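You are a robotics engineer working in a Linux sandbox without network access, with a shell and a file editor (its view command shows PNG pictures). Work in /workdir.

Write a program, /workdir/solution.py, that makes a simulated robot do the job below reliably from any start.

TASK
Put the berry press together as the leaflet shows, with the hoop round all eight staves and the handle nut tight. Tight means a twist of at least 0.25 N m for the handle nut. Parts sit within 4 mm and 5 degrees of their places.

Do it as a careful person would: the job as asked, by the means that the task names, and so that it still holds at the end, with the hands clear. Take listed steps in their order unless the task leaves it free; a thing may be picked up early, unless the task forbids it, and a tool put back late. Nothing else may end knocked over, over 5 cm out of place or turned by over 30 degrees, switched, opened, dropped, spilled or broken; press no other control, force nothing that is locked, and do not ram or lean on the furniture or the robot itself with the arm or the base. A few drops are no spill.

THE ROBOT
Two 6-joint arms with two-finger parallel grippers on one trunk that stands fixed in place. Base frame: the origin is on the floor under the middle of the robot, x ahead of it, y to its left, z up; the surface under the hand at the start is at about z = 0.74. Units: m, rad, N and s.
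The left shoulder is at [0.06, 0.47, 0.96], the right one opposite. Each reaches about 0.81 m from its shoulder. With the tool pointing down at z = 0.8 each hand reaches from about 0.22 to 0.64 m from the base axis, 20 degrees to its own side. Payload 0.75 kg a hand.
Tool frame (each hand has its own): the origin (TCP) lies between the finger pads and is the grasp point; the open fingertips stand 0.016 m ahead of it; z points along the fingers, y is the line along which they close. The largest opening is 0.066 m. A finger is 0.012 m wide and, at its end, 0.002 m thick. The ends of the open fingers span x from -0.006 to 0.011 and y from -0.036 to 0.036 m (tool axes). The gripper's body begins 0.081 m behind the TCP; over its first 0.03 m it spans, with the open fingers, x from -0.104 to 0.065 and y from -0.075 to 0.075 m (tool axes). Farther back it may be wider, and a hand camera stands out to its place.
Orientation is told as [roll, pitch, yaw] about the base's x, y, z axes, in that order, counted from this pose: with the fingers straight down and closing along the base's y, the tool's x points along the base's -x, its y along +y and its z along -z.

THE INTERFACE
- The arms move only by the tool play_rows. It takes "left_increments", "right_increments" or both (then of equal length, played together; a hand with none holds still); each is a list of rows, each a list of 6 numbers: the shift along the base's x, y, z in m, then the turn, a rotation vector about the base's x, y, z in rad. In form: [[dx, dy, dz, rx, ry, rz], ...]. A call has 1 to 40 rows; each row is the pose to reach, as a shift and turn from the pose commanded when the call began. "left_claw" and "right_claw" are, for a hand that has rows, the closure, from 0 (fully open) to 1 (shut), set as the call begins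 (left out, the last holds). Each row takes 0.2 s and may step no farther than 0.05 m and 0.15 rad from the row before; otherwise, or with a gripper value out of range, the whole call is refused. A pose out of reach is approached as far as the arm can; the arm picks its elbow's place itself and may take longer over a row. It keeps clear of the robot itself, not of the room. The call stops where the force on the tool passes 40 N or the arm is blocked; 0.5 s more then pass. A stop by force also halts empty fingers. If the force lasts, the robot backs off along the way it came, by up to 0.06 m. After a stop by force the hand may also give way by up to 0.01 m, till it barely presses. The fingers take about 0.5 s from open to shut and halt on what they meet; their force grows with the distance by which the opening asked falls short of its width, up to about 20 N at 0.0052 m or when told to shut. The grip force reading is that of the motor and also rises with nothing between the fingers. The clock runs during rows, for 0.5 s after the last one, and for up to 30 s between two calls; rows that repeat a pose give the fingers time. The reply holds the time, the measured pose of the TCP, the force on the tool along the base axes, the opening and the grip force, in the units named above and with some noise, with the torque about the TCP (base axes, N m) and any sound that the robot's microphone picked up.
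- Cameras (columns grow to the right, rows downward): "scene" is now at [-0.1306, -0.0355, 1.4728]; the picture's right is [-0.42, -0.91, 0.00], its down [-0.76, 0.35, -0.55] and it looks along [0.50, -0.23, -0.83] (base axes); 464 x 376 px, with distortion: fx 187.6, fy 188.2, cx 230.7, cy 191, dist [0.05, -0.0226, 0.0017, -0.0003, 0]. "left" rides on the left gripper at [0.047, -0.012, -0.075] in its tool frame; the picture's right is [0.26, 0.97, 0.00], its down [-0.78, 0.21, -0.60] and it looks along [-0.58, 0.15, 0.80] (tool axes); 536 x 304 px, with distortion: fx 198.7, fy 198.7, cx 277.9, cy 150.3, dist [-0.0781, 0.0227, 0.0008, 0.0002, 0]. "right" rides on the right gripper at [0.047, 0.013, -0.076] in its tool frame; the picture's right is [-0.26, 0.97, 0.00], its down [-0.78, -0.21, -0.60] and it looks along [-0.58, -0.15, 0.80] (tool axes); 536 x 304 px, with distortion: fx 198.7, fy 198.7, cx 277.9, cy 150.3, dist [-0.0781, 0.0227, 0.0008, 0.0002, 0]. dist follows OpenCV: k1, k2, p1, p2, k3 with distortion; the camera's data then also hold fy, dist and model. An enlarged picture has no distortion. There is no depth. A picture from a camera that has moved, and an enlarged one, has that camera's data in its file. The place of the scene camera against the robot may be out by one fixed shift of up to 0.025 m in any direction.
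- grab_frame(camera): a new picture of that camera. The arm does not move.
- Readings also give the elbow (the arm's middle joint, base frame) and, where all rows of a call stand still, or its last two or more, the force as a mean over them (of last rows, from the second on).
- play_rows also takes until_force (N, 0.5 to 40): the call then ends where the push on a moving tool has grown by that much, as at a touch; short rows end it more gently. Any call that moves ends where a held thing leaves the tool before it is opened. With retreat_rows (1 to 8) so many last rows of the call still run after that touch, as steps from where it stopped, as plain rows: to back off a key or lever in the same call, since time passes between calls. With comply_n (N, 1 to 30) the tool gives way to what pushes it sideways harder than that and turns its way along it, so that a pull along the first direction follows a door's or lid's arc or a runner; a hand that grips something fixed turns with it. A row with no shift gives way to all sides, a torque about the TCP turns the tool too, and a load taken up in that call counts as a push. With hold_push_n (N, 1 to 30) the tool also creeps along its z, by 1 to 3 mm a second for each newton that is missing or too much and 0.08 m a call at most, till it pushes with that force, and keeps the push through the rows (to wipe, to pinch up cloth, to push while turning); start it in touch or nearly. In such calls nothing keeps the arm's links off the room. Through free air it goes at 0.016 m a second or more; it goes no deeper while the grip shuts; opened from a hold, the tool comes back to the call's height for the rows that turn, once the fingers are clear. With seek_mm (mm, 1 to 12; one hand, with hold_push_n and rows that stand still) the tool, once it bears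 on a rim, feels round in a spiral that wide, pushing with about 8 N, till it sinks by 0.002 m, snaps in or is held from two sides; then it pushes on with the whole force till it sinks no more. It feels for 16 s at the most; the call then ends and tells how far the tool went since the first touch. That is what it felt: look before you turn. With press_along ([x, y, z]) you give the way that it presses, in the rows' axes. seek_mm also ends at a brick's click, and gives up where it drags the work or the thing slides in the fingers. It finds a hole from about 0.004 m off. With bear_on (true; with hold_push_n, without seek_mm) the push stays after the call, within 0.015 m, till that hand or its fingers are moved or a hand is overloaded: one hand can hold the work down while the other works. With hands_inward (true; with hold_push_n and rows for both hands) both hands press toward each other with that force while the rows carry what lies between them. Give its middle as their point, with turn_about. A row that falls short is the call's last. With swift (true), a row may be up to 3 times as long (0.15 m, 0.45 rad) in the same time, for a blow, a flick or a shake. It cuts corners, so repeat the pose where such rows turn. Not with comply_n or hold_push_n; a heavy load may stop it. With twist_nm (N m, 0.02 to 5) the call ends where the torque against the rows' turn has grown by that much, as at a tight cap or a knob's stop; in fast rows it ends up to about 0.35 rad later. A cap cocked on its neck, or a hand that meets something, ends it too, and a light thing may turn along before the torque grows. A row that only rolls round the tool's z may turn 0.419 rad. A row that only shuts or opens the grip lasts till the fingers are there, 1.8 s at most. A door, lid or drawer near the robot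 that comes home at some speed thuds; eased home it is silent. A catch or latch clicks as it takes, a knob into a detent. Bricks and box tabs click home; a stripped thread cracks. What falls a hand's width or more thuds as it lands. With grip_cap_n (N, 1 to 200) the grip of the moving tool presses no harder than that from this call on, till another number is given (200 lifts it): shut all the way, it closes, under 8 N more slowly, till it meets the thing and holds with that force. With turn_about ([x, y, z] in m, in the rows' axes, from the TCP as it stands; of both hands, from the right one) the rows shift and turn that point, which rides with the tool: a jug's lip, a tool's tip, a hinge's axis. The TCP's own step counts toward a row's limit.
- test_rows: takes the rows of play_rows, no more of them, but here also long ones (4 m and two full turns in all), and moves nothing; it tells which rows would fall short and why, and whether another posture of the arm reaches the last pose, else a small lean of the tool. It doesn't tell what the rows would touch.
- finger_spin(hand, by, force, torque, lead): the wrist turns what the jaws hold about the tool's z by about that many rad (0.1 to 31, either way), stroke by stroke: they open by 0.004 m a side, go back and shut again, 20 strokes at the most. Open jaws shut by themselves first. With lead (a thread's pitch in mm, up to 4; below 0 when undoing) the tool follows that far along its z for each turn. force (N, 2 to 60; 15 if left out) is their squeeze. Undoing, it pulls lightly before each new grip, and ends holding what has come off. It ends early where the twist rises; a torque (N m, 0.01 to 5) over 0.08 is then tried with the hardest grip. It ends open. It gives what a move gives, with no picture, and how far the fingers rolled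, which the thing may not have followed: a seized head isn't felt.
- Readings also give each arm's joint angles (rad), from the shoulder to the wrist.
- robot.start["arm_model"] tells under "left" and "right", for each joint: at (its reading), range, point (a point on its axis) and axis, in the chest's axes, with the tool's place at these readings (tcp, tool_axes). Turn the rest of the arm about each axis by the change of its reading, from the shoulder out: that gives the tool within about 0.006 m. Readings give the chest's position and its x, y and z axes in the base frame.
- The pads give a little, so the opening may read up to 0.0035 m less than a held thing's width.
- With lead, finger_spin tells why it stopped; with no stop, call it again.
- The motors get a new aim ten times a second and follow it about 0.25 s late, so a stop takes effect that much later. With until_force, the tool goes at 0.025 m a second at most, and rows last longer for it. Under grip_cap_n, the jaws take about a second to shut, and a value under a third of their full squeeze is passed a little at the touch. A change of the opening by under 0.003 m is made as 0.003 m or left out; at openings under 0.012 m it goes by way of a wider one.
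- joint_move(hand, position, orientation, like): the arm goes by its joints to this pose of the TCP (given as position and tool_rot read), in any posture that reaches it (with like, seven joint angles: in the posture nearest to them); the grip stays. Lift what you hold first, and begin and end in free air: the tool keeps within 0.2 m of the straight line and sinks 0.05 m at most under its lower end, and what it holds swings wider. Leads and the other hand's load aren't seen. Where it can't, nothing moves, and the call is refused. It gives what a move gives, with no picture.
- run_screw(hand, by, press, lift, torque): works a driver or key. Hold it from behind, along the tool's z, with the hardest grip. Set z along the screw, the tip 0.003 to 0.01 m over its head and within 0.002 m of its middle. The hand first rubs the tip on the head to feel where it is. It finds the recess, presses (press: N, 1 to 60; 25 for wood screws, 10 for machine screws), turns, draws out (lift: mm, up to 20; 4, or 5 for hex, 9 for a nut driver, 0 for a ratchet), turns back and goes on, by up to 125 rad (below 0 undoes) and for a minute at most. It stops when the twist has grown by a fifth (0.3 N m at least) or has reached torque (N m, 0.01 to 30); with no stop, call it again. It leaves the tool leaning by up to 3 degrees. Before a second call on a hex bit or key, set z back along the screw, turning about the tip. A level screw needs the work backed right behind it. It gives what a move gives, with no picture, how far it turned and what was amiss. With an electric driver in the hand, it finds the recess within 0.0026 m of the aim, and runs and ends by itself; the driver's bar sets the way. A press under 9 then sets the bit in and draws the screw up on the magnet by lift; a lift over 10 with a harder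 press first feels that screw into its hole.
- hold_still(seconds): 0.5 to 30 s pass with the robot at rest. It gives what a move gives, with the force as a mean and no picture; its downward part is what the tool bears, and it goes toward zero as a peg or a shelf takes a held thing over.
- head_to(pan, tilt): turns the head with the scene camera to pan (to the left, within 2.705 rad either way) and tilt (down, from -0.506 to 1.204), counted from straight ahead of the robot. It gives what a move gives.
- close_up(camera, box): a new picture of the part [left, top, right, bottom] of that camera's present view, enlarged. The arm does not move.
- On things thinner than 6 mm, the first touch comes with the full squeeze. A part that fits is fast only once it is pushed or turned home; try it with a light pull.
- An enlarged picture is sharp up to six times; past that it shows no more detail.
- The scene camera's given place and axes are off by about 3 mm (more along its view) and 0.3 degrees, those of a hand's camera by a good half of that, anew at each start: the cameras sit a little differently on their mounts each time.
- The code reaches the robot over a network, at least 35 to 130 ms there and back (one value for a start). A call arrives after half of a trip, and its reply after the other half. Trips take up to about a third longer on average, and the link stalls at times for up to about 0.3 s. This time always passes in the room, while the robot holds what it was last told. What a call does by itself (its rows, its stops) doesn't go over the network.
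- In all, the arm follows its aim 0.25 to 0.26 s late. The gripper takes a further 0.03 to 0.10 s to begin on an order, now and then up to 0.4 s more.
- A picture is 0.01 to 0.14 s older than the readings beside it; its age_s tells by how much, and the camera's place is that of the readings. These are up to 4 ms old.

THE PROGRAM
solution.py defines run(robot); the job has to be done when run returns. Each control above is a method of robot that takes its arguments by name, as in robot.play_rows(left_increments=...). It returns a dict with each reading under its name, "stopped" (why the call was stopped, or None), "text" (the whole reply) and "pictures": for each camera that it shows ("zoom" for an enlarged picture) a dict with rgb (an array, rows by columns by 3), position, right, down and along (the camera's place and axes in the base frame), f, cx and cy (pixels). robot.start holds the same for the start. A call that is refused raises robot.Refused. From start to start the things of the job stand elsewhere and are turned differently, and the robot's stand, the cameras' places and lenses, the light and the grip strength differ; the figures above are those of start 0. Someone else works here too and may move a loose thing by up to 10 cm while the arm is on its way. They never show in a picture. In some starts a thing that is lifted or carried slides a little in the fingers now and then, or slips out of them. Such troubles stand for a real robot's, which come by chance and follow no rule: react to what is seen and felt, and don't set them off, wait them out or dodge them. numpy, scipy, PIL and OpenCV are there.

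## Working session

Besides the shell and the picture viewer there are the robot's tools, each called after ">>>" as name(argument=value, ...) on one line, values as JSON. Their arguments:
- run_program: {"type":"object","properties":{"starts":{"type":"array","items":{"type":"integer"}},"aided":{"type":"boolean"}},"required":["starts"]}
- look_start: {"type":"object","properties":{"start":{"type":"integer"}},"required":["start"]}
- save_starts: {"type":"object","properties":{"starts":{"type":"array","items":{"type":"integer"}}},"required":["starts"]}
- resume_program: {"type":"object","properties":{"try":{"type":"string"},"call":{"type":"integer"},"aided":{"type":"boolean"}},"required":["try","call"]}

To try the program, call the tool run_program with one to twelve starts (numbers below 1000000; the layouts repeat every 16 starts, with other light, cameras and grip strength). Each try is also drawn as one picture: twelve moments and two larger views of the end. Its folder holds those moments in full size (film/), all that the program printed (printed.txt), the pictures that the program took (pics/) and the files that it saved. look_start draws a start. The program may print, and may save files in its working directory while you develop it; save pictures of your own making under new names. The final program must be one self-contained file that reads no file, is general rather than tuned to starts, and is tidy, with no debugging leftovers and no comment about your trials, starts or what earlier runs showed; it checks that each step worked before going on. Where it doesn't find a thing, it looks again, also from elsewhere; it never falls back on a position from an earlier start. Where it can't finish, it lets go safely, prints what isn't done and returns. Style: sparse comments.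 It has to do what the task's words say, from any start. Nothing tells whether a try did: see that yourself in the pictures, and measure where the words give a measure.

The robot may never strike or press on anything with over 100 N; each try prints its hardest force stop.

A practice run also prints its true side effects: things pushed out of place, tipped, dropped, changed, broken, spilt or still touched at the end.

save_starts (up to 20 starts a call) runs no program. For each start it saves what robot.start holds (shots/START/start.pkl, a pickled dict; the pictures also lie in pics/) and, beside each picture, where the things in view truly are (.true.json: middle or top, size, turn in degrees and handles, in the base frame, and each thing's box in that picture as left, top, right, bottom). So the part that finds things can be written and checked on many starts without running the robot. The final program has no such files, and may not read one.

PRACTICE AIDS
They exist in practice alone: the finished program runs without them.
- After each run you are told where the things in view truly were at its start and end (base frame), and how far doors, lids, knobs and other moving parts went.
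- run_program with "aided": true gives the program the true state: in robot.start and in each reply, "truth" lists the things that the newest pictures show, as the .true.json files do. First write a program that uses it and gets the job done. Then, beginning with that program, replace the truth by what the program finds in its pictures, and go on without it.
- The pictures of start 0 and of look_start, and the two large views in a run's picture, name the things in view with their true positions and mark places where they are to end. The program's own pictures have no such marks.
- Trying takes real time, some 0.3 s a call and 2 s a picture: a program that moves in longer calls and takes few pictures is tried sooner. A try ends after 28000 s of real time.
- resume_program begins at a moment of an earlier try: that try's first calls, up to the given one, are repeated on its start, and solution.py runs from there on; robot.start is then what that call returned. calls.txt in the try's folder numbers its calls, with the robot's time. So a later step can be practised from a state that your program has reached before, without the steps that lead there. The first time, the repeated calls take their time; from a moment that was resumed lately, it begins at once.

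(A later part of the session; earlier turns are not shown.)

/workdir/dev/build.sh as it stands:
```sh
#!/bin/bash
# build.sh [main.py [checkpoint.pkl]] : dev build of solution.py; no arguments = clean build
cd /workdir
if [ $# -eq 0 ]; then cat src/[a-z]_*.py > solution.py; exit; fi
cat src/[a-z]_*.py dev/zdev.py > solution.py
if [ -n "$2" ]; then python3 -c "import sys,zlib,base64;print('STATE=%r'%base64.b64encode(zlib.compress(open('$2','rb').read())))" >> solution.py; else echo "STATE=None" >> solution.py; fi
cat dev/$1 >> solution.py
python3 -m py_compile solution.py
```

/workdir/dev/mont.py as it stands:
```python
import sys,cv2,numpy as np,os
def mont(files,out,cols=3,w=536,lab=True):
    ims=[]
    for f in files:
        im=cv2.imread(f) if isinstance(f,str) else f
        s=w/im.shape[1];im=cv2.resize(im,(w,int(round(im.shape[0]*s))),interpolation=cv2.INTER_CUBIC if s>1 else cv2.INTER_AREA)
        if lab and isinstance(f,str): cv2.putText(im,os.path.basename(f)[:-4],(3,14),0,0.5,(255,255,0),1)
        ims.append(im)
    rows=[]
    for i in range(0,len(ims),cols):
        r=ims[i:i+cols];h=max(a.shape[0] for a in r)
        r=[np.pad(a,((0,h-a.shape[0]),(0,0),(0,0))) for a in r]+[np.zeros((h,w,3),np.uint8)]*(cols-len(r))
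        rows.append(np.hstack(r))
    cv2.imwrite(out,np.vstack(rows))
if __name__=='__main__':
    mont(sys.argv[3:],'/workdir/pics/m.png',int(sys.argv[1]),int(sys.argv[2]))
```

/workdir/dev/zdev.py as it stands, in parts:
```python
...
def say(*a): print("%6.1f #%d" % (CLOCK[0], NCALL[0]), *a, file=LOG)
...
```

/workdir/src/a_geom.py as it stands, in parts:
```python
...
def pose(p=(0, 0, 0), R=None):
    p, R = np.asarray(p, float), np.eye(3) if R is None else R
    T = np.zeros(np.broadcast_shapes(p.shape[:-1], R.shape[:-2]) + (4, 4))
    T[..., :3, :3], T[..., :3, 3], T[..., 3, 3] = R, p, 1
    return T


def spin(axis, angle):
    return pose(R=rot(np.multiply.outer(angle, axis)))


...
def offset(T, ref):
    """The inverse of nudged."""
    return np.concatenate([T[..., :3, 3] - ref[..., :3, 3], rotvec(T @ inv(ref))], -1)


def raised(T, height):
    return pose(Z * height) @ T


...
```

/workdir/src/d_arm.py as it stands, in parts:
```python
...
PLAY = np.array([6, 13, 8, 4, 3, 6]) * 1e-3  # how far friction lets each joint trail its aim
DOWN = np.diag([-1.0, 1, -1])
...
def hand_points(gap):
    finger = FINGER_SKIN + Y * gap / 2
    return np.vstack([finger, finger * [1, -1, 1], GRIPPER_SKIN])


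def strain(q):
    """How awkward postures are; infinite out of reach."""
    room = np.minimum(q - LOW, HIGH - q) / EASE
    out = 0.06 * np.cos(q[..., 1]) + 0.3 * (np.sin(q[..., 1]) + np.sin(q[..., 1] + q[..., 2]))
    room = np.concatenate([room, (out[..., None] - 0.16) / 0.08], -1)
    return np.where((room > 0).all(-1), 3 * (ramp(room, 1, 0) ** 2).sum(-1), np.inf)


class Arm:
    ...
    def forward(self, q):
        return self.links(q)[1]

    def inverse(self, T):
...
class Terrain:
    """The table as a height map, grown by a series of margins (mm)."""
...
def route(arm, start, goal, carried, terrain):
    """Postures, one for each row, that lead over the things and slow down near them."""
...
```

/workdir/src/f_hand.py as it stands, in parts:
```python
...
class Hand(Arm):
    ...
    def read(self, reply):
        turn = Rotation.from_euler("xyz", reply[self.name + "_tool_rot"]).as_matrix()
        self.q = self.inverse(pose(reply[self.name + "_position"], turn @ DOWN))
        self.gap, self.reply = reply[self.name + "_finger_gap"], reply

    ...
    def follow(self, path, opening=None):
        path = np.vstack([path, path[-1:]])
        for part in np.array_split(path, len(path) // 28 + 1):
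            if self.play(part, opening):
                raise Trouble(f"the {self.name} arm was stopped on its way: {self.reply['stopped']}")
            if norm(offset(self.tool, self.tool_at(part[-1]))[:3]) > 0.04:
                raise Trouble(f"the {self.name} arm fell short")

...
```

```bash
cd /workdir; ls runs/010_start7 | head -50; grep -v "found" runs/010_start7/log.txt | cut -c1-200 | tail -75; tail -22 runs/010_start14/log.txt | cut -c1-200
```

```text
calls.txt
ck0074.pkl
ck0098.pkl
film
film.png
log.txt
pics
printed.txt
solution.py
v0021_overview.jpg
v0078_refit.jpg
v0081_refit.jpg
v0087_load.jpg
v0089_load.jpg
v0091_press.jpg
v0092_load.jpg
v0102_refit.jpg
v0106_refit.jpg
views.pkl
 127.6 #64   cal right sup 0.85 [ 1.5 -1.8 -2.1] [-0.2 -0.6  0.6] bias [-0.1  0.3 -0.5  2.2 -1.5  2.1] shift [-5.9  6.1  3.1] mount [-0.6 -0.6 -0.3]
 130.5 #65      play r 10  err [ 1.9 -1.2 -1.1] [-0.7 -0.3  0.2] dq [ -1.1   5.3  -0.7 -11.1  -0.9  -2.3] F [5.4 3.1 2.1] gap 65.9 
 131.7 #66      play r 3  err [-0.2  0.  -0.2] [0.  0.  0.1] dq [-0.6 -0.5  0.9  2.  -0.8 -2.1] F [5.  3.2 2.3] gap 65.9 
 131.7 #67   cal right sup 0.92 [ 0.6 -0.9  0.3] [-0.3  0.1  0.1] bias [-0.   0.2 -0.4  2.1 -1.5  2.1] shift [-5.7  5.8  2.7] mount [-0.3 -0.2 -0.2]
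 135.4 #68      play r 13  err [-1.1 -1.  -4.2] [-0.8  0.4  0.7] dq [  2.3  -3.   18.9   3.1 -10.3  -5.5] F [-0.3 -7.3 -0.5] gap 65.9 
 136.6 #69      play r 3  err [ 0.1 -0.   0.1] [-0.  -0.1  0.1] dq [ 0.3 -0.1  1.  -1.9 -0.4  0.1] F [-0.4 -6.8 -0.4] gap 65.9 
 136.6 #70   cal right sup 0.81 [ 0.5  0.3 -0.1] [0.2 0.  0.7] bias [-0.   0.2 -0.5  2.1 -1.5  2.1] shift [-5.6  5.9  2.6] mount [-0.3 -0.2 -0.4]
 140.8 #71      play r 14  err [ 2.3 -0.8  1. ] [-1.2 -0.6 -0.4] dq [  1.4  14.2 -18.8 -17.4  20.4   1.3] F [ 3.9  8.  -0.7] gap 65.9 
 144.2 #72      play r 14  err [-1.2 -0.7 -1.1] [-2.1  0.2 -0.9] dq [ 12.6  16.7 -21.  -24.9  30.9  25.9] F [ 0.5  1.7 -4.5] gap 65.9 
 145.3 #73      play r 3  err [0.  0.  0.3] [ 0.1 -0.1 -0. ] dq [ 0.  -1.7  1.4 -0.  -2.   0.2] F [ 1.8  2.  -2. ] gap 65.9 
 145.3 #74   cal right sup 0.89 [-0.1 -0.9  0.4] [-0.2 -0.   0.7] bias [-0.1  0.2 -0.4  2.2 -1.5  2.1] shift [-5.8  5.9  2.7] mount [-0.3 -0.4 -0.2]
 145.3 #74 BASE [ 444.7 -187.5  740. ] 0.5851932882505689 true shift [ 1. 12.  0.]
 145.3 #74 CHECKPOINT bearings
 145.3 #74 PICK sleeve right at [295.3  58.4 775. ] rest 0 w 34 tilt 34>34 to [ 444.7 -187.5  780. ] real 198
 148.7 #75      play r 10  err [-0.2 -0.8 -1.3] [ 0.4 -1.  -0. ] dq [  6.1  -2.   17.7 -35.5 -11.6  37.2] F [0.9 1.8 4.2] gap 50.0 
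 149.4 #76      play r 1  err [-4.4 -2.7 -3.3] [-0.5  0.3  0.1] dq [ 6.6 -1.2 11.9  2.1  1.5  4.5] F [ -1.9 -11.7   1.5] gap 50.0 
 150.2 #77      play r 1  err [-0.4 -0.5 -0.7] [-0.   0.1 -0.1] dq [-0.2 -0.1  1.5  2.5 -0.2  0.2] F [-3.6 -9.3  1.6] gap 50.0 
 150.2 #78   refit sleeve [291.3  57.1 775. ] score 0.98 shown 1.00 [-4.  -1.3] rise 1.7 yaw -1.8
 150.2 #78   refit stave [328.1 -34.9 790. ] score 0.98 shown 0.35 [-1.9 -1.5] rise -0.3 yaw 0.8
 150.2 #78   refit stave [295.  126.4 790. ] score 0.88 shown 0.43 [-3.5 -1.7] rise -0.4 yaw -1.9
 151.7 #79      play r 4  err [-1.4 -0.7  1.2] [ 0.1 -0.2  0.3] dq [ 3.1 -6.7 10.  -7.  -3.9  5.1] F [-2.6 -9.7  3. ] gap 50.0 
 152.4 #80      play r 1  err [ 1.4 -0.   0.2] [ 0.2 -0.2 -0.1] dq [-2.  -0.5  1.7 -5.3 -3.7  5.4] F [ -2.9 -11.    1.2] gap 50.0 
 152.4 #81   refit sleeve [291.2  57.  775. ] score 0.94 shown 1.00 [-0.  -0.1] rise 1.6 yaw 1.7
 154.1 #82      play r 5 {'until_force': 8} err [-0.2  0.9  0.7] [ 0.5  0.1 -0.2] dq [-0.1 -1.6  0.4  0.9 -3.7  6.8] F [-3.1 -9.9  2.3] gap 50.0 
 154.8 #83      play r 1 {'until_force': 8} err [-0.1  1.4  0.8] [0.4 0.1 0. ] dq [-0.3 -0.8 -1.   1.2 -4.8  1.2] F [-1.7 -2.9  1.7] gap 50.0 
 155.6 #84      play r 1 {'until_force': 8} err [ 0.4 -0.2 -0. ] [-0.2 -0.   0.2] dq [-0.8  0.4 -1.   0.9  1.  -5.8] F [-2.8 -5.5  3.3] gap 50.0 
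 157.1 #85      play r 3  err [1.  0.4 0.2] [-0.1 -0.3  0.2] dq [-0.4  1.6 -2.4 -4.5  0.7 -3.1] F [-2.3 -4.1  3.9] gap 32.9 
 158.5 #86      play r 4  err [-0.4 -1.8 -4. ] [-0.5  0.1  0.1] dq [-0.4  4.7  4.4 -0.2 -1.4 -1.6] F [ 0.   2.3 -5.7] gap 32.9 
 158.5 #87   load sup 0.89 seen 134 [-0.1  0.6  0.2] [-0.  -0.2 -0. ] truth [-4.9 -0.6  1.7]
 162.0 #88      play r 13  err [2.2 4.7 0.9] [ 0.4  0.7 -0.1] dq [ -0.4  16.6 -27.8  17.7  13.9  -7.8] F [5.2 3.9 2.8] gap 32.9 
 162.0 #89   load sup 0.93 seen 133 [ 0.4 -0.2  0.5] [-0.   1.2 -0.3] truth [-1.2  1.1  1.3]
 163.1 #90      play r 2  err [-0.8  1.  -4.3] [-0.4  0.7  0.1] dq [ 1.4 10.  -3.9  6.8  7.4 -5.8] F [9.3 6.  1.4] gap 32.9 
 163.1 #91   press sup 1.00 seen 19 [-0.1  0.  -0. ] [ 0.  0. -0.]
 163.1 #92   load sup 0.91 seen 133 [0.  0.  0.2] [-0.1  0.2 -0.2] truth [-0.4  1.3  1.4]
 164.0 #93      play r 1  err [-1.   0.2  0.4] [ 0.2  0.  -0. ] dq [ 1.2 -3.1  2.7  1.6 -1.   2. ] F [8.5 5.6 0.6] gap 32.9 
 164.8 #94      play r 1  err [-0.5 -0.   0.9] [-0.  -0.2 -0.1] dq [ 2.3 -2.4  1.2 -5.2  0.8  5.1] F [ 0.3  0.6 -1.4] gap 32.9 
 166.4 #95    ! play_rows stopped in row 3 (right hand): the force on the tool changed by as much as was asked; the commanded pose now lies on the row's line, as far along as the tool got
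 166.4 #95      play r 30 {'until_force': 5} err [ -2.7  -0.9 167.9] [-0.1  0.3 -0.3] dq [   3.7 -289.3 -239.1  539.6  446.  -607.1] F [-1.8 -1.7 -4.4] gap 32.9 STOP
 173.9 #96      play r 30 {'until_force': 9} err [-0.4 -0.4  2.8] [-0.  -0.3  0.2] dq [ 0.7 -8.7  4.5 -4.   1.  -1.1] F [1.6 1.4 2.9] gap 32.9 
 173.9 #96   lower [-0.2 -0.4 -1.2]
 175.3 #97      play r 3  err [-1.8 -1.5 -1.8] [-0.3  0.5 -0.2] dq [ -0.1   0.6   1.6  21.8   5.3 -19.2] F [-2.3  0.   0.9] gap 41.8 
 177.2 #98      play r 7  err [ 1.3 -1.3  2.2] [-0.  -0.2  0.2] dq [ -4.7  -5.5   0.4   2.3  -0.6 -10.3] F [ 5.6  5.3 -4.2] gap 41.8 
 177.2 #98 CHECKPOINT sleeve
 177.2 #98 PICK stave right at [ 484.  -328.8  790. ] rest 0 w 6 tilt 12>12 to [ 502.7 -186.9  780. ] real 253
 181.6 #99      play r 18  err [-2.8  2.4 -0.1] [1.2 1.9 0.2] dq [ -6.8  13.1 -17.   26.9  36.5 -14.2] F [-7.7 -1.6 -0.3] gap 21.8 
 182.4 #100      play r 1  err [ 4.1 -1.3 -1.2] [0.2 0.3 0.3] dq [ -7.1  16.3 -21.    4.3  11.4 -11.2] F [ 7.7  0.5 -1.2] gap 21.8 
 183.1 #101      play r 1  err [ 0.6 -1.2 -0.8] [-0.  -0.1  0.1] dq [-2.8  0.9  1.6  0.2 -3.8 -6.4] F [10.8  1.6 -1.8] gap 21.8 
 183.1 #102   refit stave [ 482.6 -328.4  790. ] score 0.80 shown 1.00 [-1.4  0.3] rise 1.2 yaw 0.5
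 184.6 #103      play r 4  err [-2.5  0.5 -0.1] [ 0.  -0.1 -0.7] dq [  2.8  -8.6  14.7   0.6 -10.1  12.5] F [ 0.4 -0.4  3.3] gap 21.8 
 185.4 #104      play r 1  err [-4.3  0.6 -4.5] [-0.1  0.5  0.5] dq [ 3.1  2.3 13.2  1.6 -4.9 -8. ] F [-9.5 -1.5  0.9] gap 21.8 
 186.2 #105      play r 1  err [ 0.3 -0.2 -0.7] [0.1 0.1 0.5] dq [ -1.6   3.9  -3.6   2.1   3.4 -10.4] F [-6.3 -0.7 -0.4] gap 21.8 
 186.2 #106   refit stave [ 482.6 -328.3  790. ] score 0.80 shown 1.00 [-0.   0.2] rise 0.6 yaw -0.2
 188.2 #107      play r 5 {'until_force': 8} err [-1.3 -0.4  0.8] [-0.1  0.  -0. ] dq [ 0.3 -4.7  4.9 -1.2  0.2  1.5] F [ 1.2 -0.4  3.6] gap 21.8 
 189.5 #108    ! play_rows stopped in row 1 (right hand): the force on the tool changed by as much as was asked; the commanded pose now lies on the row's line, as far along as the tool got
 189.5 #108      play r 1 {'until_force': 8} err [-3.1  1.2 -1.9] [ 0.4  0.5 -0.2] dq [ 0.5  0.1  8.5 10.  -1.  -1.5] F [-3.2 -0.2  1.7] gap 21.8 STOP
 189.5 #108 Traceback (most recent call last):
  File "solution.py", line 1428, in run
    try: body(Tap(robot))
         ~~~~^^^^^^^^^^^^
  File "solution.py", line 1439, in run
    job.fit_part(kind, seats); checkpoint(kind.name)
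    ~~~~~~~~~~~~^^^^^^^^^^^^^
  File "solution.py", line 1307, in fit_part
    self.pick(move)
    ~~~~~~~~~^^^^^^
  File "solution.py", line 1344, in <lambda>
    f = getattr(cls, name); setattr(cls, name, lambda *a, **k: g(f, *a, **k))
                                                               ~^^^^^^^^^^^^
  File "solution.py", line 1394, in _
    return f(s, m)
  File "solution.py", line 1232, in pick
    raise Trouble(f"the fingers met something at the {thing.kind.name}")
<run_path>.Trouble: the fingers met something at the stave

 189.5 #108 END real 271
 155.9 #87    ! play_rows left hand out of reach, approached as far as the arm can: row 1 (row 1: the arm would meet the robot's body; short by 0.037 m and 0.07 rad)
 155.9 #87      play l 1 {'until_force': 8} err [-40.3 -17.3  57.1] [1.  0.9 7.8] dq [-107.   -99.8 -120.6 -273.7  230.4  166.8] F [-0.1  0.7  2.2] gap 50.0 
 155.9 #87 Traceback (most recent call last):
  File "solution.py", line 1428, in run
    try: body(Tap(robot))
         ~~~~^^^^^^^^^^^^
  File "solution.py", line 1439, in run
    job.fit_part(kind, seats); checkpoint(kind.name)
    ~~~~~~~~~~~~^^^^^^^^^^^^^
  File "solution.py", line 1307, in fit_part
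    self.pick(move)
    ~~~~~~~~~^^^^^^
  File "solution.py", line 1344, in <lambda>
    f = getattr(cls, name); setattr(cls, name, lambda *a, **k: g(f, *a, **k))
                                                               ~^^^^^^^^^^^^
  File "solution.py", line 1394, in _
    return f(s, m)
  File "solution.py", line 1232, in pick
    raise Trouble(f"the fingers met something at the {thing.kind.name}")
<run_path>.Trouble: the fingers met something at the sleeve

 155.9 #87 END real 208
```

```bash
cd /workdir; grep -v "found" runs/010_start14/log.txt | cut -c1-220 | grep -A22 PICK | head -24; grep cal runs/010_start14/log.txt | cut -c1-170; cd runs/010_start7; python3 ../../dev/mont.py 3 536 v0078* v0081* v0087* v0089* v0091* v0092* v0102* v0106*; ls ../../pics/m.png pics/m.png
```

```text
 130.6 #66 PICK sleeve left at [366.4 218.4 775. ] rest 0 w 34 tilt 54>54 to [ 453.9 -134.1  780. ] real 176
 136.0 #67      play r 22  err [-0.7  3.9  0.5] [0.4 1.2 0.3] dq [ 11.8  11.6 -11.4   4.7  21.4   6.3] F [6.8 1.3 5.1] gap 65.9 
 142.0 #68    ! play_rows left hand out of reach, approached as far as the arm can: row 25 (row 25: the arm would meet the robot's body; short by 0.03 m and 0.0 rad)
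 142.0 #68      play l 25  err [-1.4  4.7 25.6] [0.8 0.8 0.2] dq [  3.3 -71.6   6.4 -31.1  40.4  76.9] F [ 0.7 -1.7  3.8] gap 50.0 
 142.9 #69    ! play_rows left hand out of reach, approached as far as the arm can: row 1 (row 1: the arm would meet the robot's body; short by 0.026 m and 0.035 rad)
 142.9 #69      play l 1  err [-1.4  4.7 25.3] [0.8 0.8 0.1] dq [  3.2 -71.5   7.8 -29.6  38.6  76.4] F [ 0.9 -1.8  3.4] gap 50.0 
 143.7 #70    ! play_rows left hand out of reach, approached as far as the arm can: row 1 (row 1: the arm would meet the robot's body; short by 0.026 m and 0.017 rad)
 143.7 #70      play l 1  err [-1.6  4.7 24.9] [ 0.8  0.9 -0. ] dq [  2.8 -72.    9.9 -28.8  36.1  75.9] F [ 0.1 -2.8  2.4] gap 50.0 
 144.5 #71    ! play_rows left hand out of reach, approached as far as the arm can: row 1 (row 1: the arm would meet the robot's body; short by 0.026 m and 0.017 rad)
 144.5 #71      play l 1  err [-1.7  4.8 24.8] [ 0.8  0.9 -0. ] dq [  2.7 -72.   10.4 -28.8  35.9  75.4] F [ 0.4 -2.8  0.6] gap 50.0 
 145.3 #72    ! play_rows left hand out of reach, approached as far as the arm can: row 1 (row 1: the arm would meet the robot's body; short by 0.026 m and 0.017 rad)
 145.3 #72      play l 1  err [-1.7  4.9 24.7] [ 0.8  0.9 -0. ] dq [  2.7 -72.   10.9 -28.6  35.6  75. ] F [ 1.3 -2.4  1.2] gap 50.0 
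 146.1 #73    ! play_rows left hand out of reach, approached as far as the arm can: row 1 (row 1: the arm would meet the robot's body; short by 0.025 m and 0.017 rad)
 146.1 #73      play l 1  err [-1.8  4.9 24.6] [ 0.8  0.9 -0. ] dq [  2.5 -71.7  10.8 -28.8  35.7  75.3] F [ 0.9 -1.8  1.7] gap 50.0 
 146.1 #74   refit sleeve [362.  217.6 775. ] score 0.94 shown 1.00 [-4.3 -0.8] rise 2.3 yaw -3.5
 146.1 #74   refit stave [375.6 312.5 790. ] score 0.90 shown 0.49 [-4.3  0.2] rise 0.0 yaw 0.5
 147.0 #75    ! play_rows left hand out of reach, approached as far as the arm can: row 1 (row 1: the arm would meet the robot's body; short by 0.015 m and 0.017 rad)
 147.0 #75      play l 5  err [-21.6  -9.   42.8] [0.9 0.9 3.4] dq [ -53.   -85.1  -63.4 -139.9  139.1  119.7] F [ 0.7 -2.5  2.2] gap 50.0 
 147.8 #76    ! play_rows left hand out of reach, approached as far as the arm can: row 1 (row 1: the arm would meet the robot's body; short by 0.024 m and 0.035 rad)
 147.8 #76      play l 1  err [-21.7  -8.9  42.8] [0.9 0.9 3.4] dq [ -53.2  -85.3  -62.9 -140.   139.   119.4] F [ 0.7 -1.7  2.3] gap 50.0 
 148.6 #77    ! play_rows left hand out of reach, approached as far as the arm can: row 1 (row 1: the arm would meet the robot's body; short by 0.024 m and 0.035 rad)
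 148.6 #77      play l 1  err [-21.8  -8.9  42.7] [0.9 0.9 3.5] dq [ -53.   -84.2  -64.6 -141.4  140.7  120.4] F [ 0.5 -2.4  1.5] gap 50.0 
 149.4 #78    ! play_rows left hand out of reach, approached as far as the arm can: row 1 (row 1: the arm would meet the robot's body; short by 0.024 m and 0.035 rad)
  29.6 #23   cal left sup 0.89 [ -5.2 -32.4  11.3] [ 1.4 -2.4 -3.2] bias [ 1.5 -0.5  0.  -2.1  0.7 -1.6] shift [ 0.8 16.2 -0.8] mount [-0.1 -0.   0. ]
  43.0 #27   cal left sup 0.86 [ 2.  -0.5  2.8] [-0.5 -0.6  0.1] bias [ 0.9 -0.1 -0.1 -2.   1.  -2.2] shift [ 5.9 16.8  2. ] mount [-0.1 -0.1 -0.2]
  48.6 #30   cal left sup 0.82 [ 1.7  5.3 -5.8] [ 0.6 -0.   0.9] bias [ 0.7  0.2 -0.6 -2.   1.4 -2.3] shift [ 8.6 18.   2.2] mount [-0.2  0.4 -0.7]
  55.2 #33   cal left sup 0.79 [-3.3  0.4  0.5] [ 0.4 -0.   0.7] bias [ 0.6  0.1 -0.6 -2.   1.5 -2.2] shift [11.5 17.2  0.3] mount [-0.8  1.1 -2.9]
  62.8 #36   cal left sup 0.80 [-0.1  0.4 -2.5] [0.4 0.  0.4] bias [ 0.5 -0.  -0.6 -2.   1.4 -2.3] shift [12.2 18.4  0.2] mount [-0.3  1.4 -2.1]
  68.8 #39   cal left sup 0.89 [0.3 1.3 0. ] [ 0.3 -0.1 -0.1] bias [ 0.6 -0.  -0.6 -2.   1.4 -2.3] shift [11.7 18.4  0.3] mount [-0.4  1.2 -1.9]
  74.5 #42   cal left sup 0.84 [-1.4  0.3 -0.2] [-0.   0.2 -0.5] bias [ 0.6 -0.  -0.5 -2.   1.4 -2.3] shift [11.2 17.6 -0.1] mount [-0.6  1.1 -2.1]
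  84.8 #46   cal right sup 0.72 [ -9.7 -18.8 -17.7] [ 2.2  1.5 -2.7] bias [ 1.1  1.8 -2.7 -2.4  1.  -3.4] shift [11.  17.8  0.4] mount [ 0.1  0.6 -0.3]
  89.6 #49   cal right sup 0.90 [11.5  4.8  3.4] [-0.7  0.2 -1.5] bias [ 1.1  0.4 -0.3 -2.9 -0.9 -3.6] shift [ 6.2 13.6 -0.6] mount [-0.7 -0.6 -2.2]
 102.3 #53   cal right sup 0.89 [1.2 3.6 3.2] [ 0.3 -0.4  0.6] bias [ 1.1  0.2  0.  -2.7 -1.2 -3.6] shift [ 6.6 14.  -0.6] mount [-1.1 -0.2 -2. ]
 108.5 #56   cal right sup 0.92 [ 0.9 -2.1 -1.2] [ 0.2 -0.  -0. ] bias [ 1.3  0.1  0.  -2.6 -1.  -3.7] shift [ 7.9 14.7 -0.8] mount [-1.1 -1.2 -2.2]
 113.2 #59   cal right sup 0.86 [-2.   1.2  0.4] [0.1 0.2 0.1] bias [ 1.2  0.1  0.  -2.5 -1.  -3.7] shift [ 7.7 14.6 -0.5] mount [-1.2 -1.3 -1.8]
 119.1 #62   cal right sup 0.95 [-1.  -0.7 -1.8] [0.  0.1 0.1] bias [ 1.2  0.1 -0.1 -2.6 -1.  -3.8] shift [ 7.4 14.3 -0.3] mount [-1.1 -1.8 -1.4]
 130.6 #66   cal right sup 0.90 [ 0.5 -0.7 -0.8] [ 0.  -0.1  0.4] bias [ 1.2  0.1 -0.  -2.5 -1.  -3.8] shift [ 7.4 14.5  0. ] mount [-1.  -1.8 -1.3]
 155.9 #87 Traceback (most recent call last):
../../pics/m.pngls: cannot access 'pics/m.png': No such file or directory
```

View /workdir/pics/m.png

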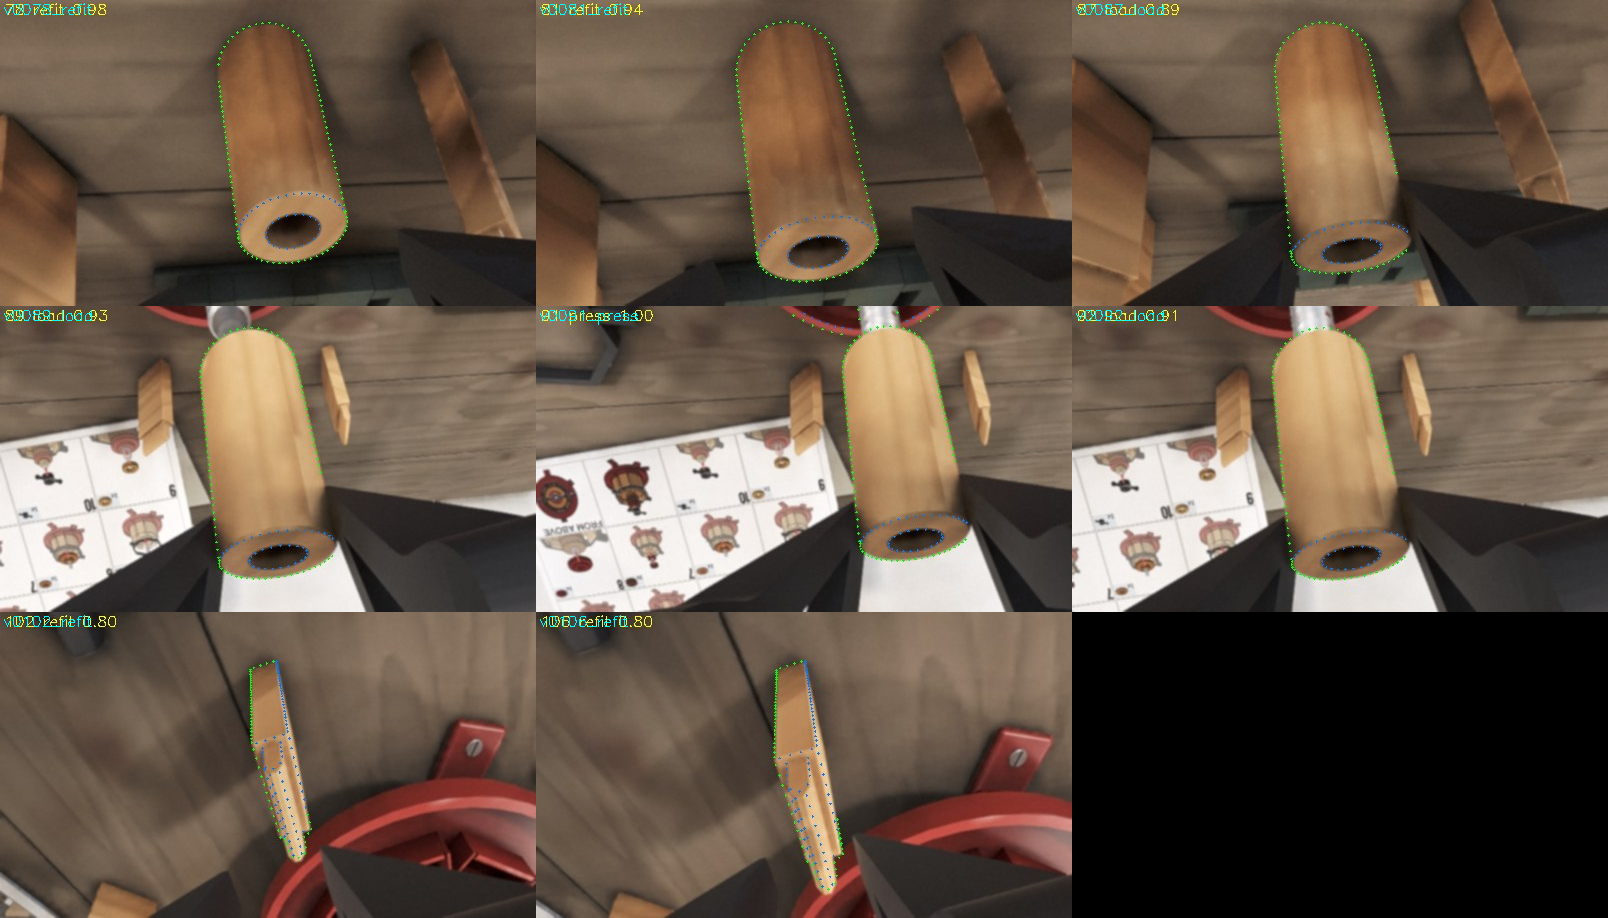

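View /workdir/runs/010_start14/film.png

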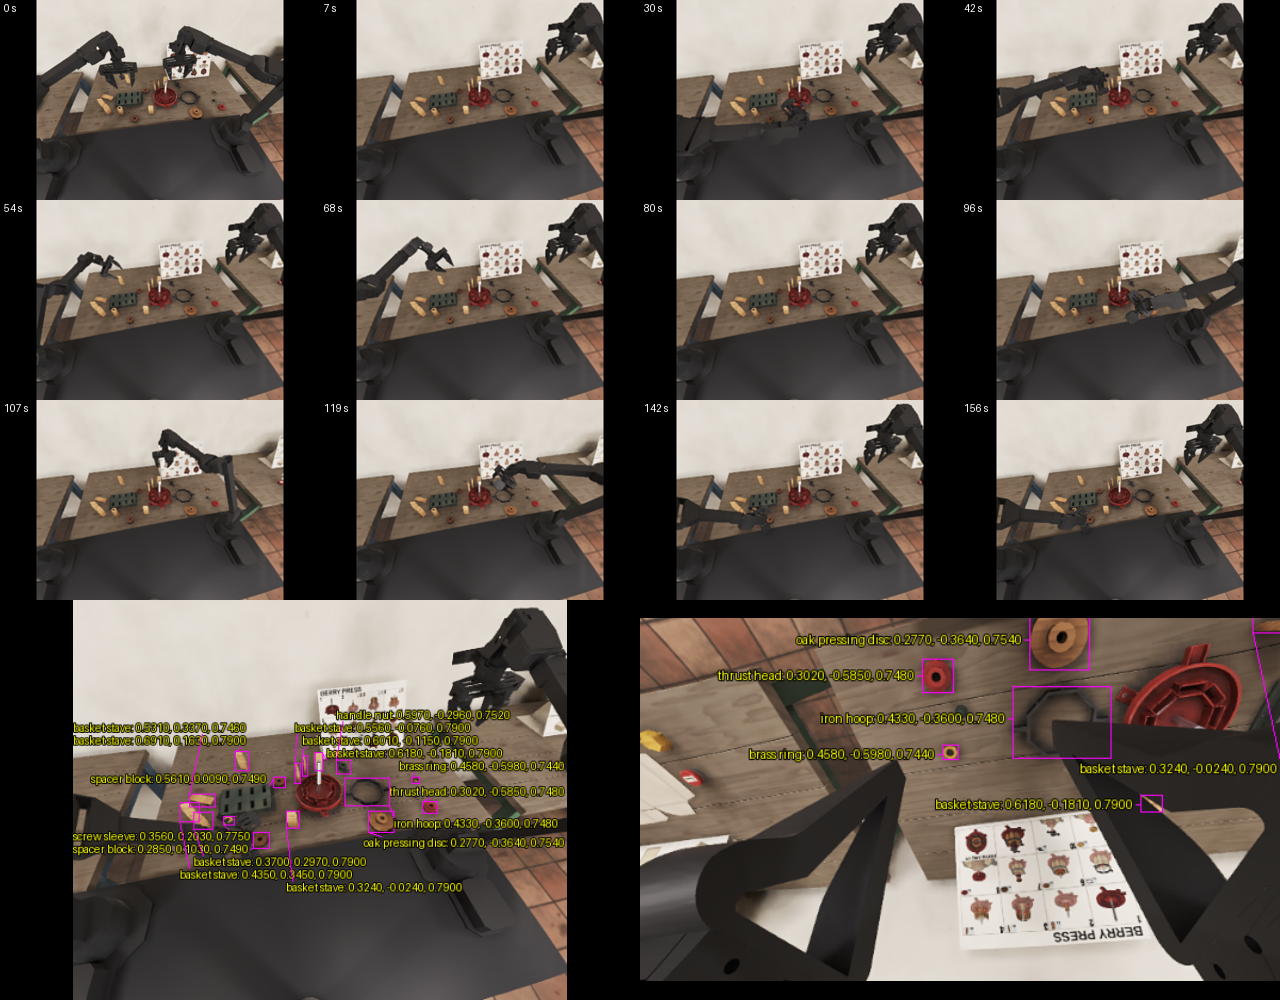

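```bash
cd /workdir; cat > dev/m2.py <<'E'
@guarded
def run(robot):
    rng=np.random.default_rng(int(abs(robot.start['left_position'][1])*1e4));hands=[Hand(robot,n) for n in('left','right')];D=[];M=[]
    te=Terrain([])
    for h in hands: h.follow(route(h,h.q,h.park,hand_points(.066),te))
    for h in hands:
        n=0
        while n<110:
            R=spin(Z,rng.uniform(-1.6,1.6))@spin(Y,-rng.uniform(-.3,1.5))@pose(R=DOWN)@spin(Z,rng.uniform(-3,3))
            T=pose([rng.uniform(.2,.5),rng.uniform(-.85,.85),.98])@R
            Ts=np.array([raised(T,-.01*k) for k in range(25)]);q=h.inverse(Ts);ok=np.isfinite(strain(q))
            m=int(np.argmin(np.r_[ok,False]))
            if m<16 or (Ts[0,:3,3]-.2*Ts[0,:3,2])[0]>.36: continue
            way=h.forward(np.linspace(h.q,q[0],13)[1:-1]);rows=offset(np.concatenate([way,Ts[:m]]),h.forward(h.q))
            try: r=robot._r.test_rows(**{h.name+'_increments':rows.tolist()})
            except Exception as e: say('refused',e);continue
            D.append((h.name,q[:m],r['text']));n+=1
    pickle.dump(D,open('deck.pkl','wb'))
    h=hands[1];cmd=h.forward(h.q)
    r=robot.joint_move(hand='right',position=[.35,-.3,1.05],orientation=[0,0,0]);h.read(r);cmd=pose([.35,-.3,1.05],DOWN)
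    def go(qs,tag):
        nonlocal cmd
        Ts=h.forward(np.array(qs));r=robot.play_rows(right_increments=offset(Ts,cmd).tolist());cmd=Ts[-1];h.read(r);M.append((tag,np.array(qs),h.q,r['right_contact_force']))
    for k in range(12):
        while 1:
            R=spin(Z,rng.uniform(-.5,1.2))@spin(Y,-rng.uniform(-.2,.9))@pose(R=DOWN)@spin(Z,rng.uniform(-2.5,2.5))
            T=pose([rng.uniform(.35,.54),rng.uniform(-.6,.1),rng.uniform(1.02,1.06)])@R;g=h.inverse(T);q0=h.inverse(cmd)
            way=np.linspace(q0,g,int(np.abs(g-q0).sum()/.1)+2)[1:]
            if strain(g)<3 and len(way)<38 and h.forward(way)[:,2,3].min()>1.0: break
        go(list(way)+[g]*(k%2),'long');go([g],'hold')
        for j in range(9):
            g=g+rng.normal(0,1,6)*PLAY*(1.2 if j<7 else 2.5);go([g],'small')
    pickle.dump(M,open('moves.pkl','wb'))
E
dev/build.sh m2.py
```

```text
(no output)
```

>>> run_program(starts=[7,14], aided=true)

```text
start 7: the program ran to its end; ended at 209 s after 355 calls; force stops 0; side effects: none; picture: runs/011_start7/film.png
truly, at the start (base frame, m): screw sleeve middle [0.295, 0.046, 0.775], turned -158.0 degrees; oak pressing disc middle [0.373, -0.412, 0.754], turned 80.0 degrees; spacer block middle [0.299, -0.108, 0.749], turned 102.0 degrees; spacer block middle [0.284, 0.226, 0.749], turned 148.0 degrees; thrust head middle [0.354, -0.534, 0.748], turned -87.0 degrees; brass ring middle [0.308, -0.598, 0.744], turned -97.0 degrees; basket stave middle [0.615, -0.086, 0.79], turned -80.0 degrees; basket stave middle [0.329, -0.046, 0.79], turned -68.0 degrees; basket stave middle [0.417, -0.072, 0.79], turned 86.0 degrees; basket stave middle [0.6, 0.195, 0.79], turned -25.0 degrees; basket stave middle [0.298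, 0.116, 0.79], turned 134.0 degrees; basket stave middle [0.6, -0.185, 0.79], turned -131.0 degrees; basket stave middle [0.615, -0.271, 0.79], turned 38.0 degrees; basket stave middle [0.482, -0.341, 0.79], turned 173.0 degrees; iron hoop middle [0.532, -0.487, 0.748], turned -97.0 degrees; handle nut middle [0.328, -0.262, 0.752], turned 93.0 degrees
truly, at the end (base frame, m): screw sleeve middle [0.295, 0.046, 0.775], turned -158.0 degrees; oak pressing disc middle [0.373, -0.412, 0.754], turned 80.0 degrees; spacer block middle [0.299, -0.108, 0.749], turned 102.0 degrees; spacer block middle [0.284, 0.226, 0.749], turned 148.0 degrees; thrust head middle [0.354, -0.534, 0.748], turned -87.0 degrees; brass ring middle [0.308, -0.598, 0.744], turned -97.0 degrees; basket stave middle [0.615, -0.086, 0.79], turned -80.0 degrees; basket stave middle [0.329, -0.046, 0.79], turned -68.0 degrees; basket stave middle [0.417, -0.072, 0.79], turned 86.0 degrees; basket stave middle [0.6, 0.195, 0.79], turned -25.0 degrees; basket stave middle [0.298, 0.116, 0.79], turned 134.0 degrees; basket stave middle [0.6, -0.185, 0.79], turned -131.0 degrees; basket stave middle [0.615, -0.271, 0.79], turned 38.0 degrees; basket stave middle [0.482, -0.341, 0.79], turned 173.0 degrees; iron hoop middle [0.532, -0.487, 0.748], turned -97.0 degrees; handle nut middle [0.328, -0.262, 0.752], turned 93.0 degrees

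start 14: the program ran to its end; ended at 232 s after 355 calls; force stops 0; side effects: none; picture: runs/011_start14/film.png
truly, at the start (base frame, m): screw sleeve middle [0.356, 0.203, 0.775], turned 70.0 degrees; oak pressing disc middle [0.277, -0.364, 0.754], turned 86.0 degrees; spacer block middle [0.285, 0.103, 0.749], turned 50.0 degrees; spacer block middle [0.561, 0.009, 0.749], turned -128.0 degrees; thrust head middle [0.302, -0.585, 0.748], turned 135.0 degrees; brass ring middle [0.458, -0.598, 0.744], turned -81.0 degrees; basket stave middle [0.618, -0.181, 0.79], turned 173.0 degrees; basket stave middle [0.601, -0.115, 0.79], turned 89.0 degrees; basket stave middle [0.691, 0.163, 0.79], turned -26.0 degrees; basket stave middle [0.37, 0.297, 0.79], turned -114.0 degrees; basket stave middle [0.435, 0.345, 0.79], turned 3.0 degrees; basket stave middle [0.556, -0.076, 0.79], turned -84.0 degrees; basket stave middle [0.324, -0.024, 0.79], turned -10.0 degrees; basket stave middle [0.531, 0.337, 0.746], turned -117.0 degrees; iron hoop middle [0.433, -0.36, 0.748], turned -93.0 degrees; handle nut middle [0.597, -0.296, 0.752], turned 21.0 degrees
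truly, at the end (base frame, m): screw sleeve middle [0.356, 0.203, 0.775], turned 70.0 degrees; oak pressing disc middle [0.277, -0.364, 0.754], turned 86.0 degrees; spacer block middle [0.285, 0.103, 0.749], turned 50.0 degrees; spacer block middle [0.561, 0.009, 0.749], turned -128.0 degrees; thrust head middle [0.302, -0.585, 0.748], turned 135.0 degrees; brass ring middle [0.458, -0.598, 0.744], turned -81.0 degrees; basket stave middle [0.618, -0.181, 0.79], turned 173.0 degrees; basket stave middle [0.601, -0.115, 0.79], turned 89.0 degrees; basket stave middle [0.691, 0.163, 0.79], turned -26.0 degrees; basket stave middle [0.37, 0.297, 0.79], turned -114.0 degrees; basket stave middle [0.435, 0.345, 0.79], turned 3.0 degrees; basket stave middle [0.556, -0.076, 0.79], turned -84.0 degrees; basket stave middle [0.324, -0.024, 0.79], turned -10.0 degrees; basket stave middle [0.531, 0.337, 0.746], turned -117.0 degrees; iron hoop middle [0.433, -0.36, 0.748], turned -93.0 degrees; handle nut middle [0.597, -0.296, 0.752], turned 21.0 degrees
```

```bash
cd /workdir; ls; wc -l src/*.py dev/*.py; ls runs; ls runs/011_start7 | head -30
```

```text
__pycache__
dev
pics
runs
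shots
solution.py
src
start0
tab.py
   249 src/a_geom.py
   171 src/b_see.py
   163 src/c_find.py
   149 src/d_arm.py
   139 src/e_plan.py
   195 src/f_hand.py
   245 src/g_job.py
    16 dev/an1.py
    38 dev/an2.py
    15 dev/an3.py
    23 dev/an4.py
    10 dev/an5.py
     7 dev/an6.py
    10 dev/col.py
    47 dev/col2.py
    15 dev/dims.py
    40 dev/dims2.py
    21 dev/e1.py
    19 dev/e2.py
    42 dev/e3.py
    36 dev/e4.py
    20 dev/e5.py
    49 dev/fing.py
   100 dev/geo_base.py
    40 dev/geo_base2.py
    27 dev/lib.py
    14 dev/load.py
     9 dev/m1.py
    33 dev/m2.py
    16 dev/mont.py
    10 dev/t1.py
    16 dev/t2.py
    15 dev/t_cal.py
    16 dev/t_map.py
    50 dev/t_plan.py
    23 dev/t_survey.py
    78 dev/xlib.py
   120 dev/zdev.py
  2286 total
002_start1
003_start2
004_start2
005_start0
005_start1
005_start2
005_start3
005_start4
005_start5
005_start6
005_start7
006_start10
006_start11
006_start12
006_start13
006_start14
006_start15
006_start8
006_start9
007_start4
007_start8
008_start8
009_start8
010_start14
010_start7
011_start14
011_start7
calls.txt
deck.pkl
film
film.png
log.txt
moves.pkl
pics
printed.txt
solution.py
views.pkl
```

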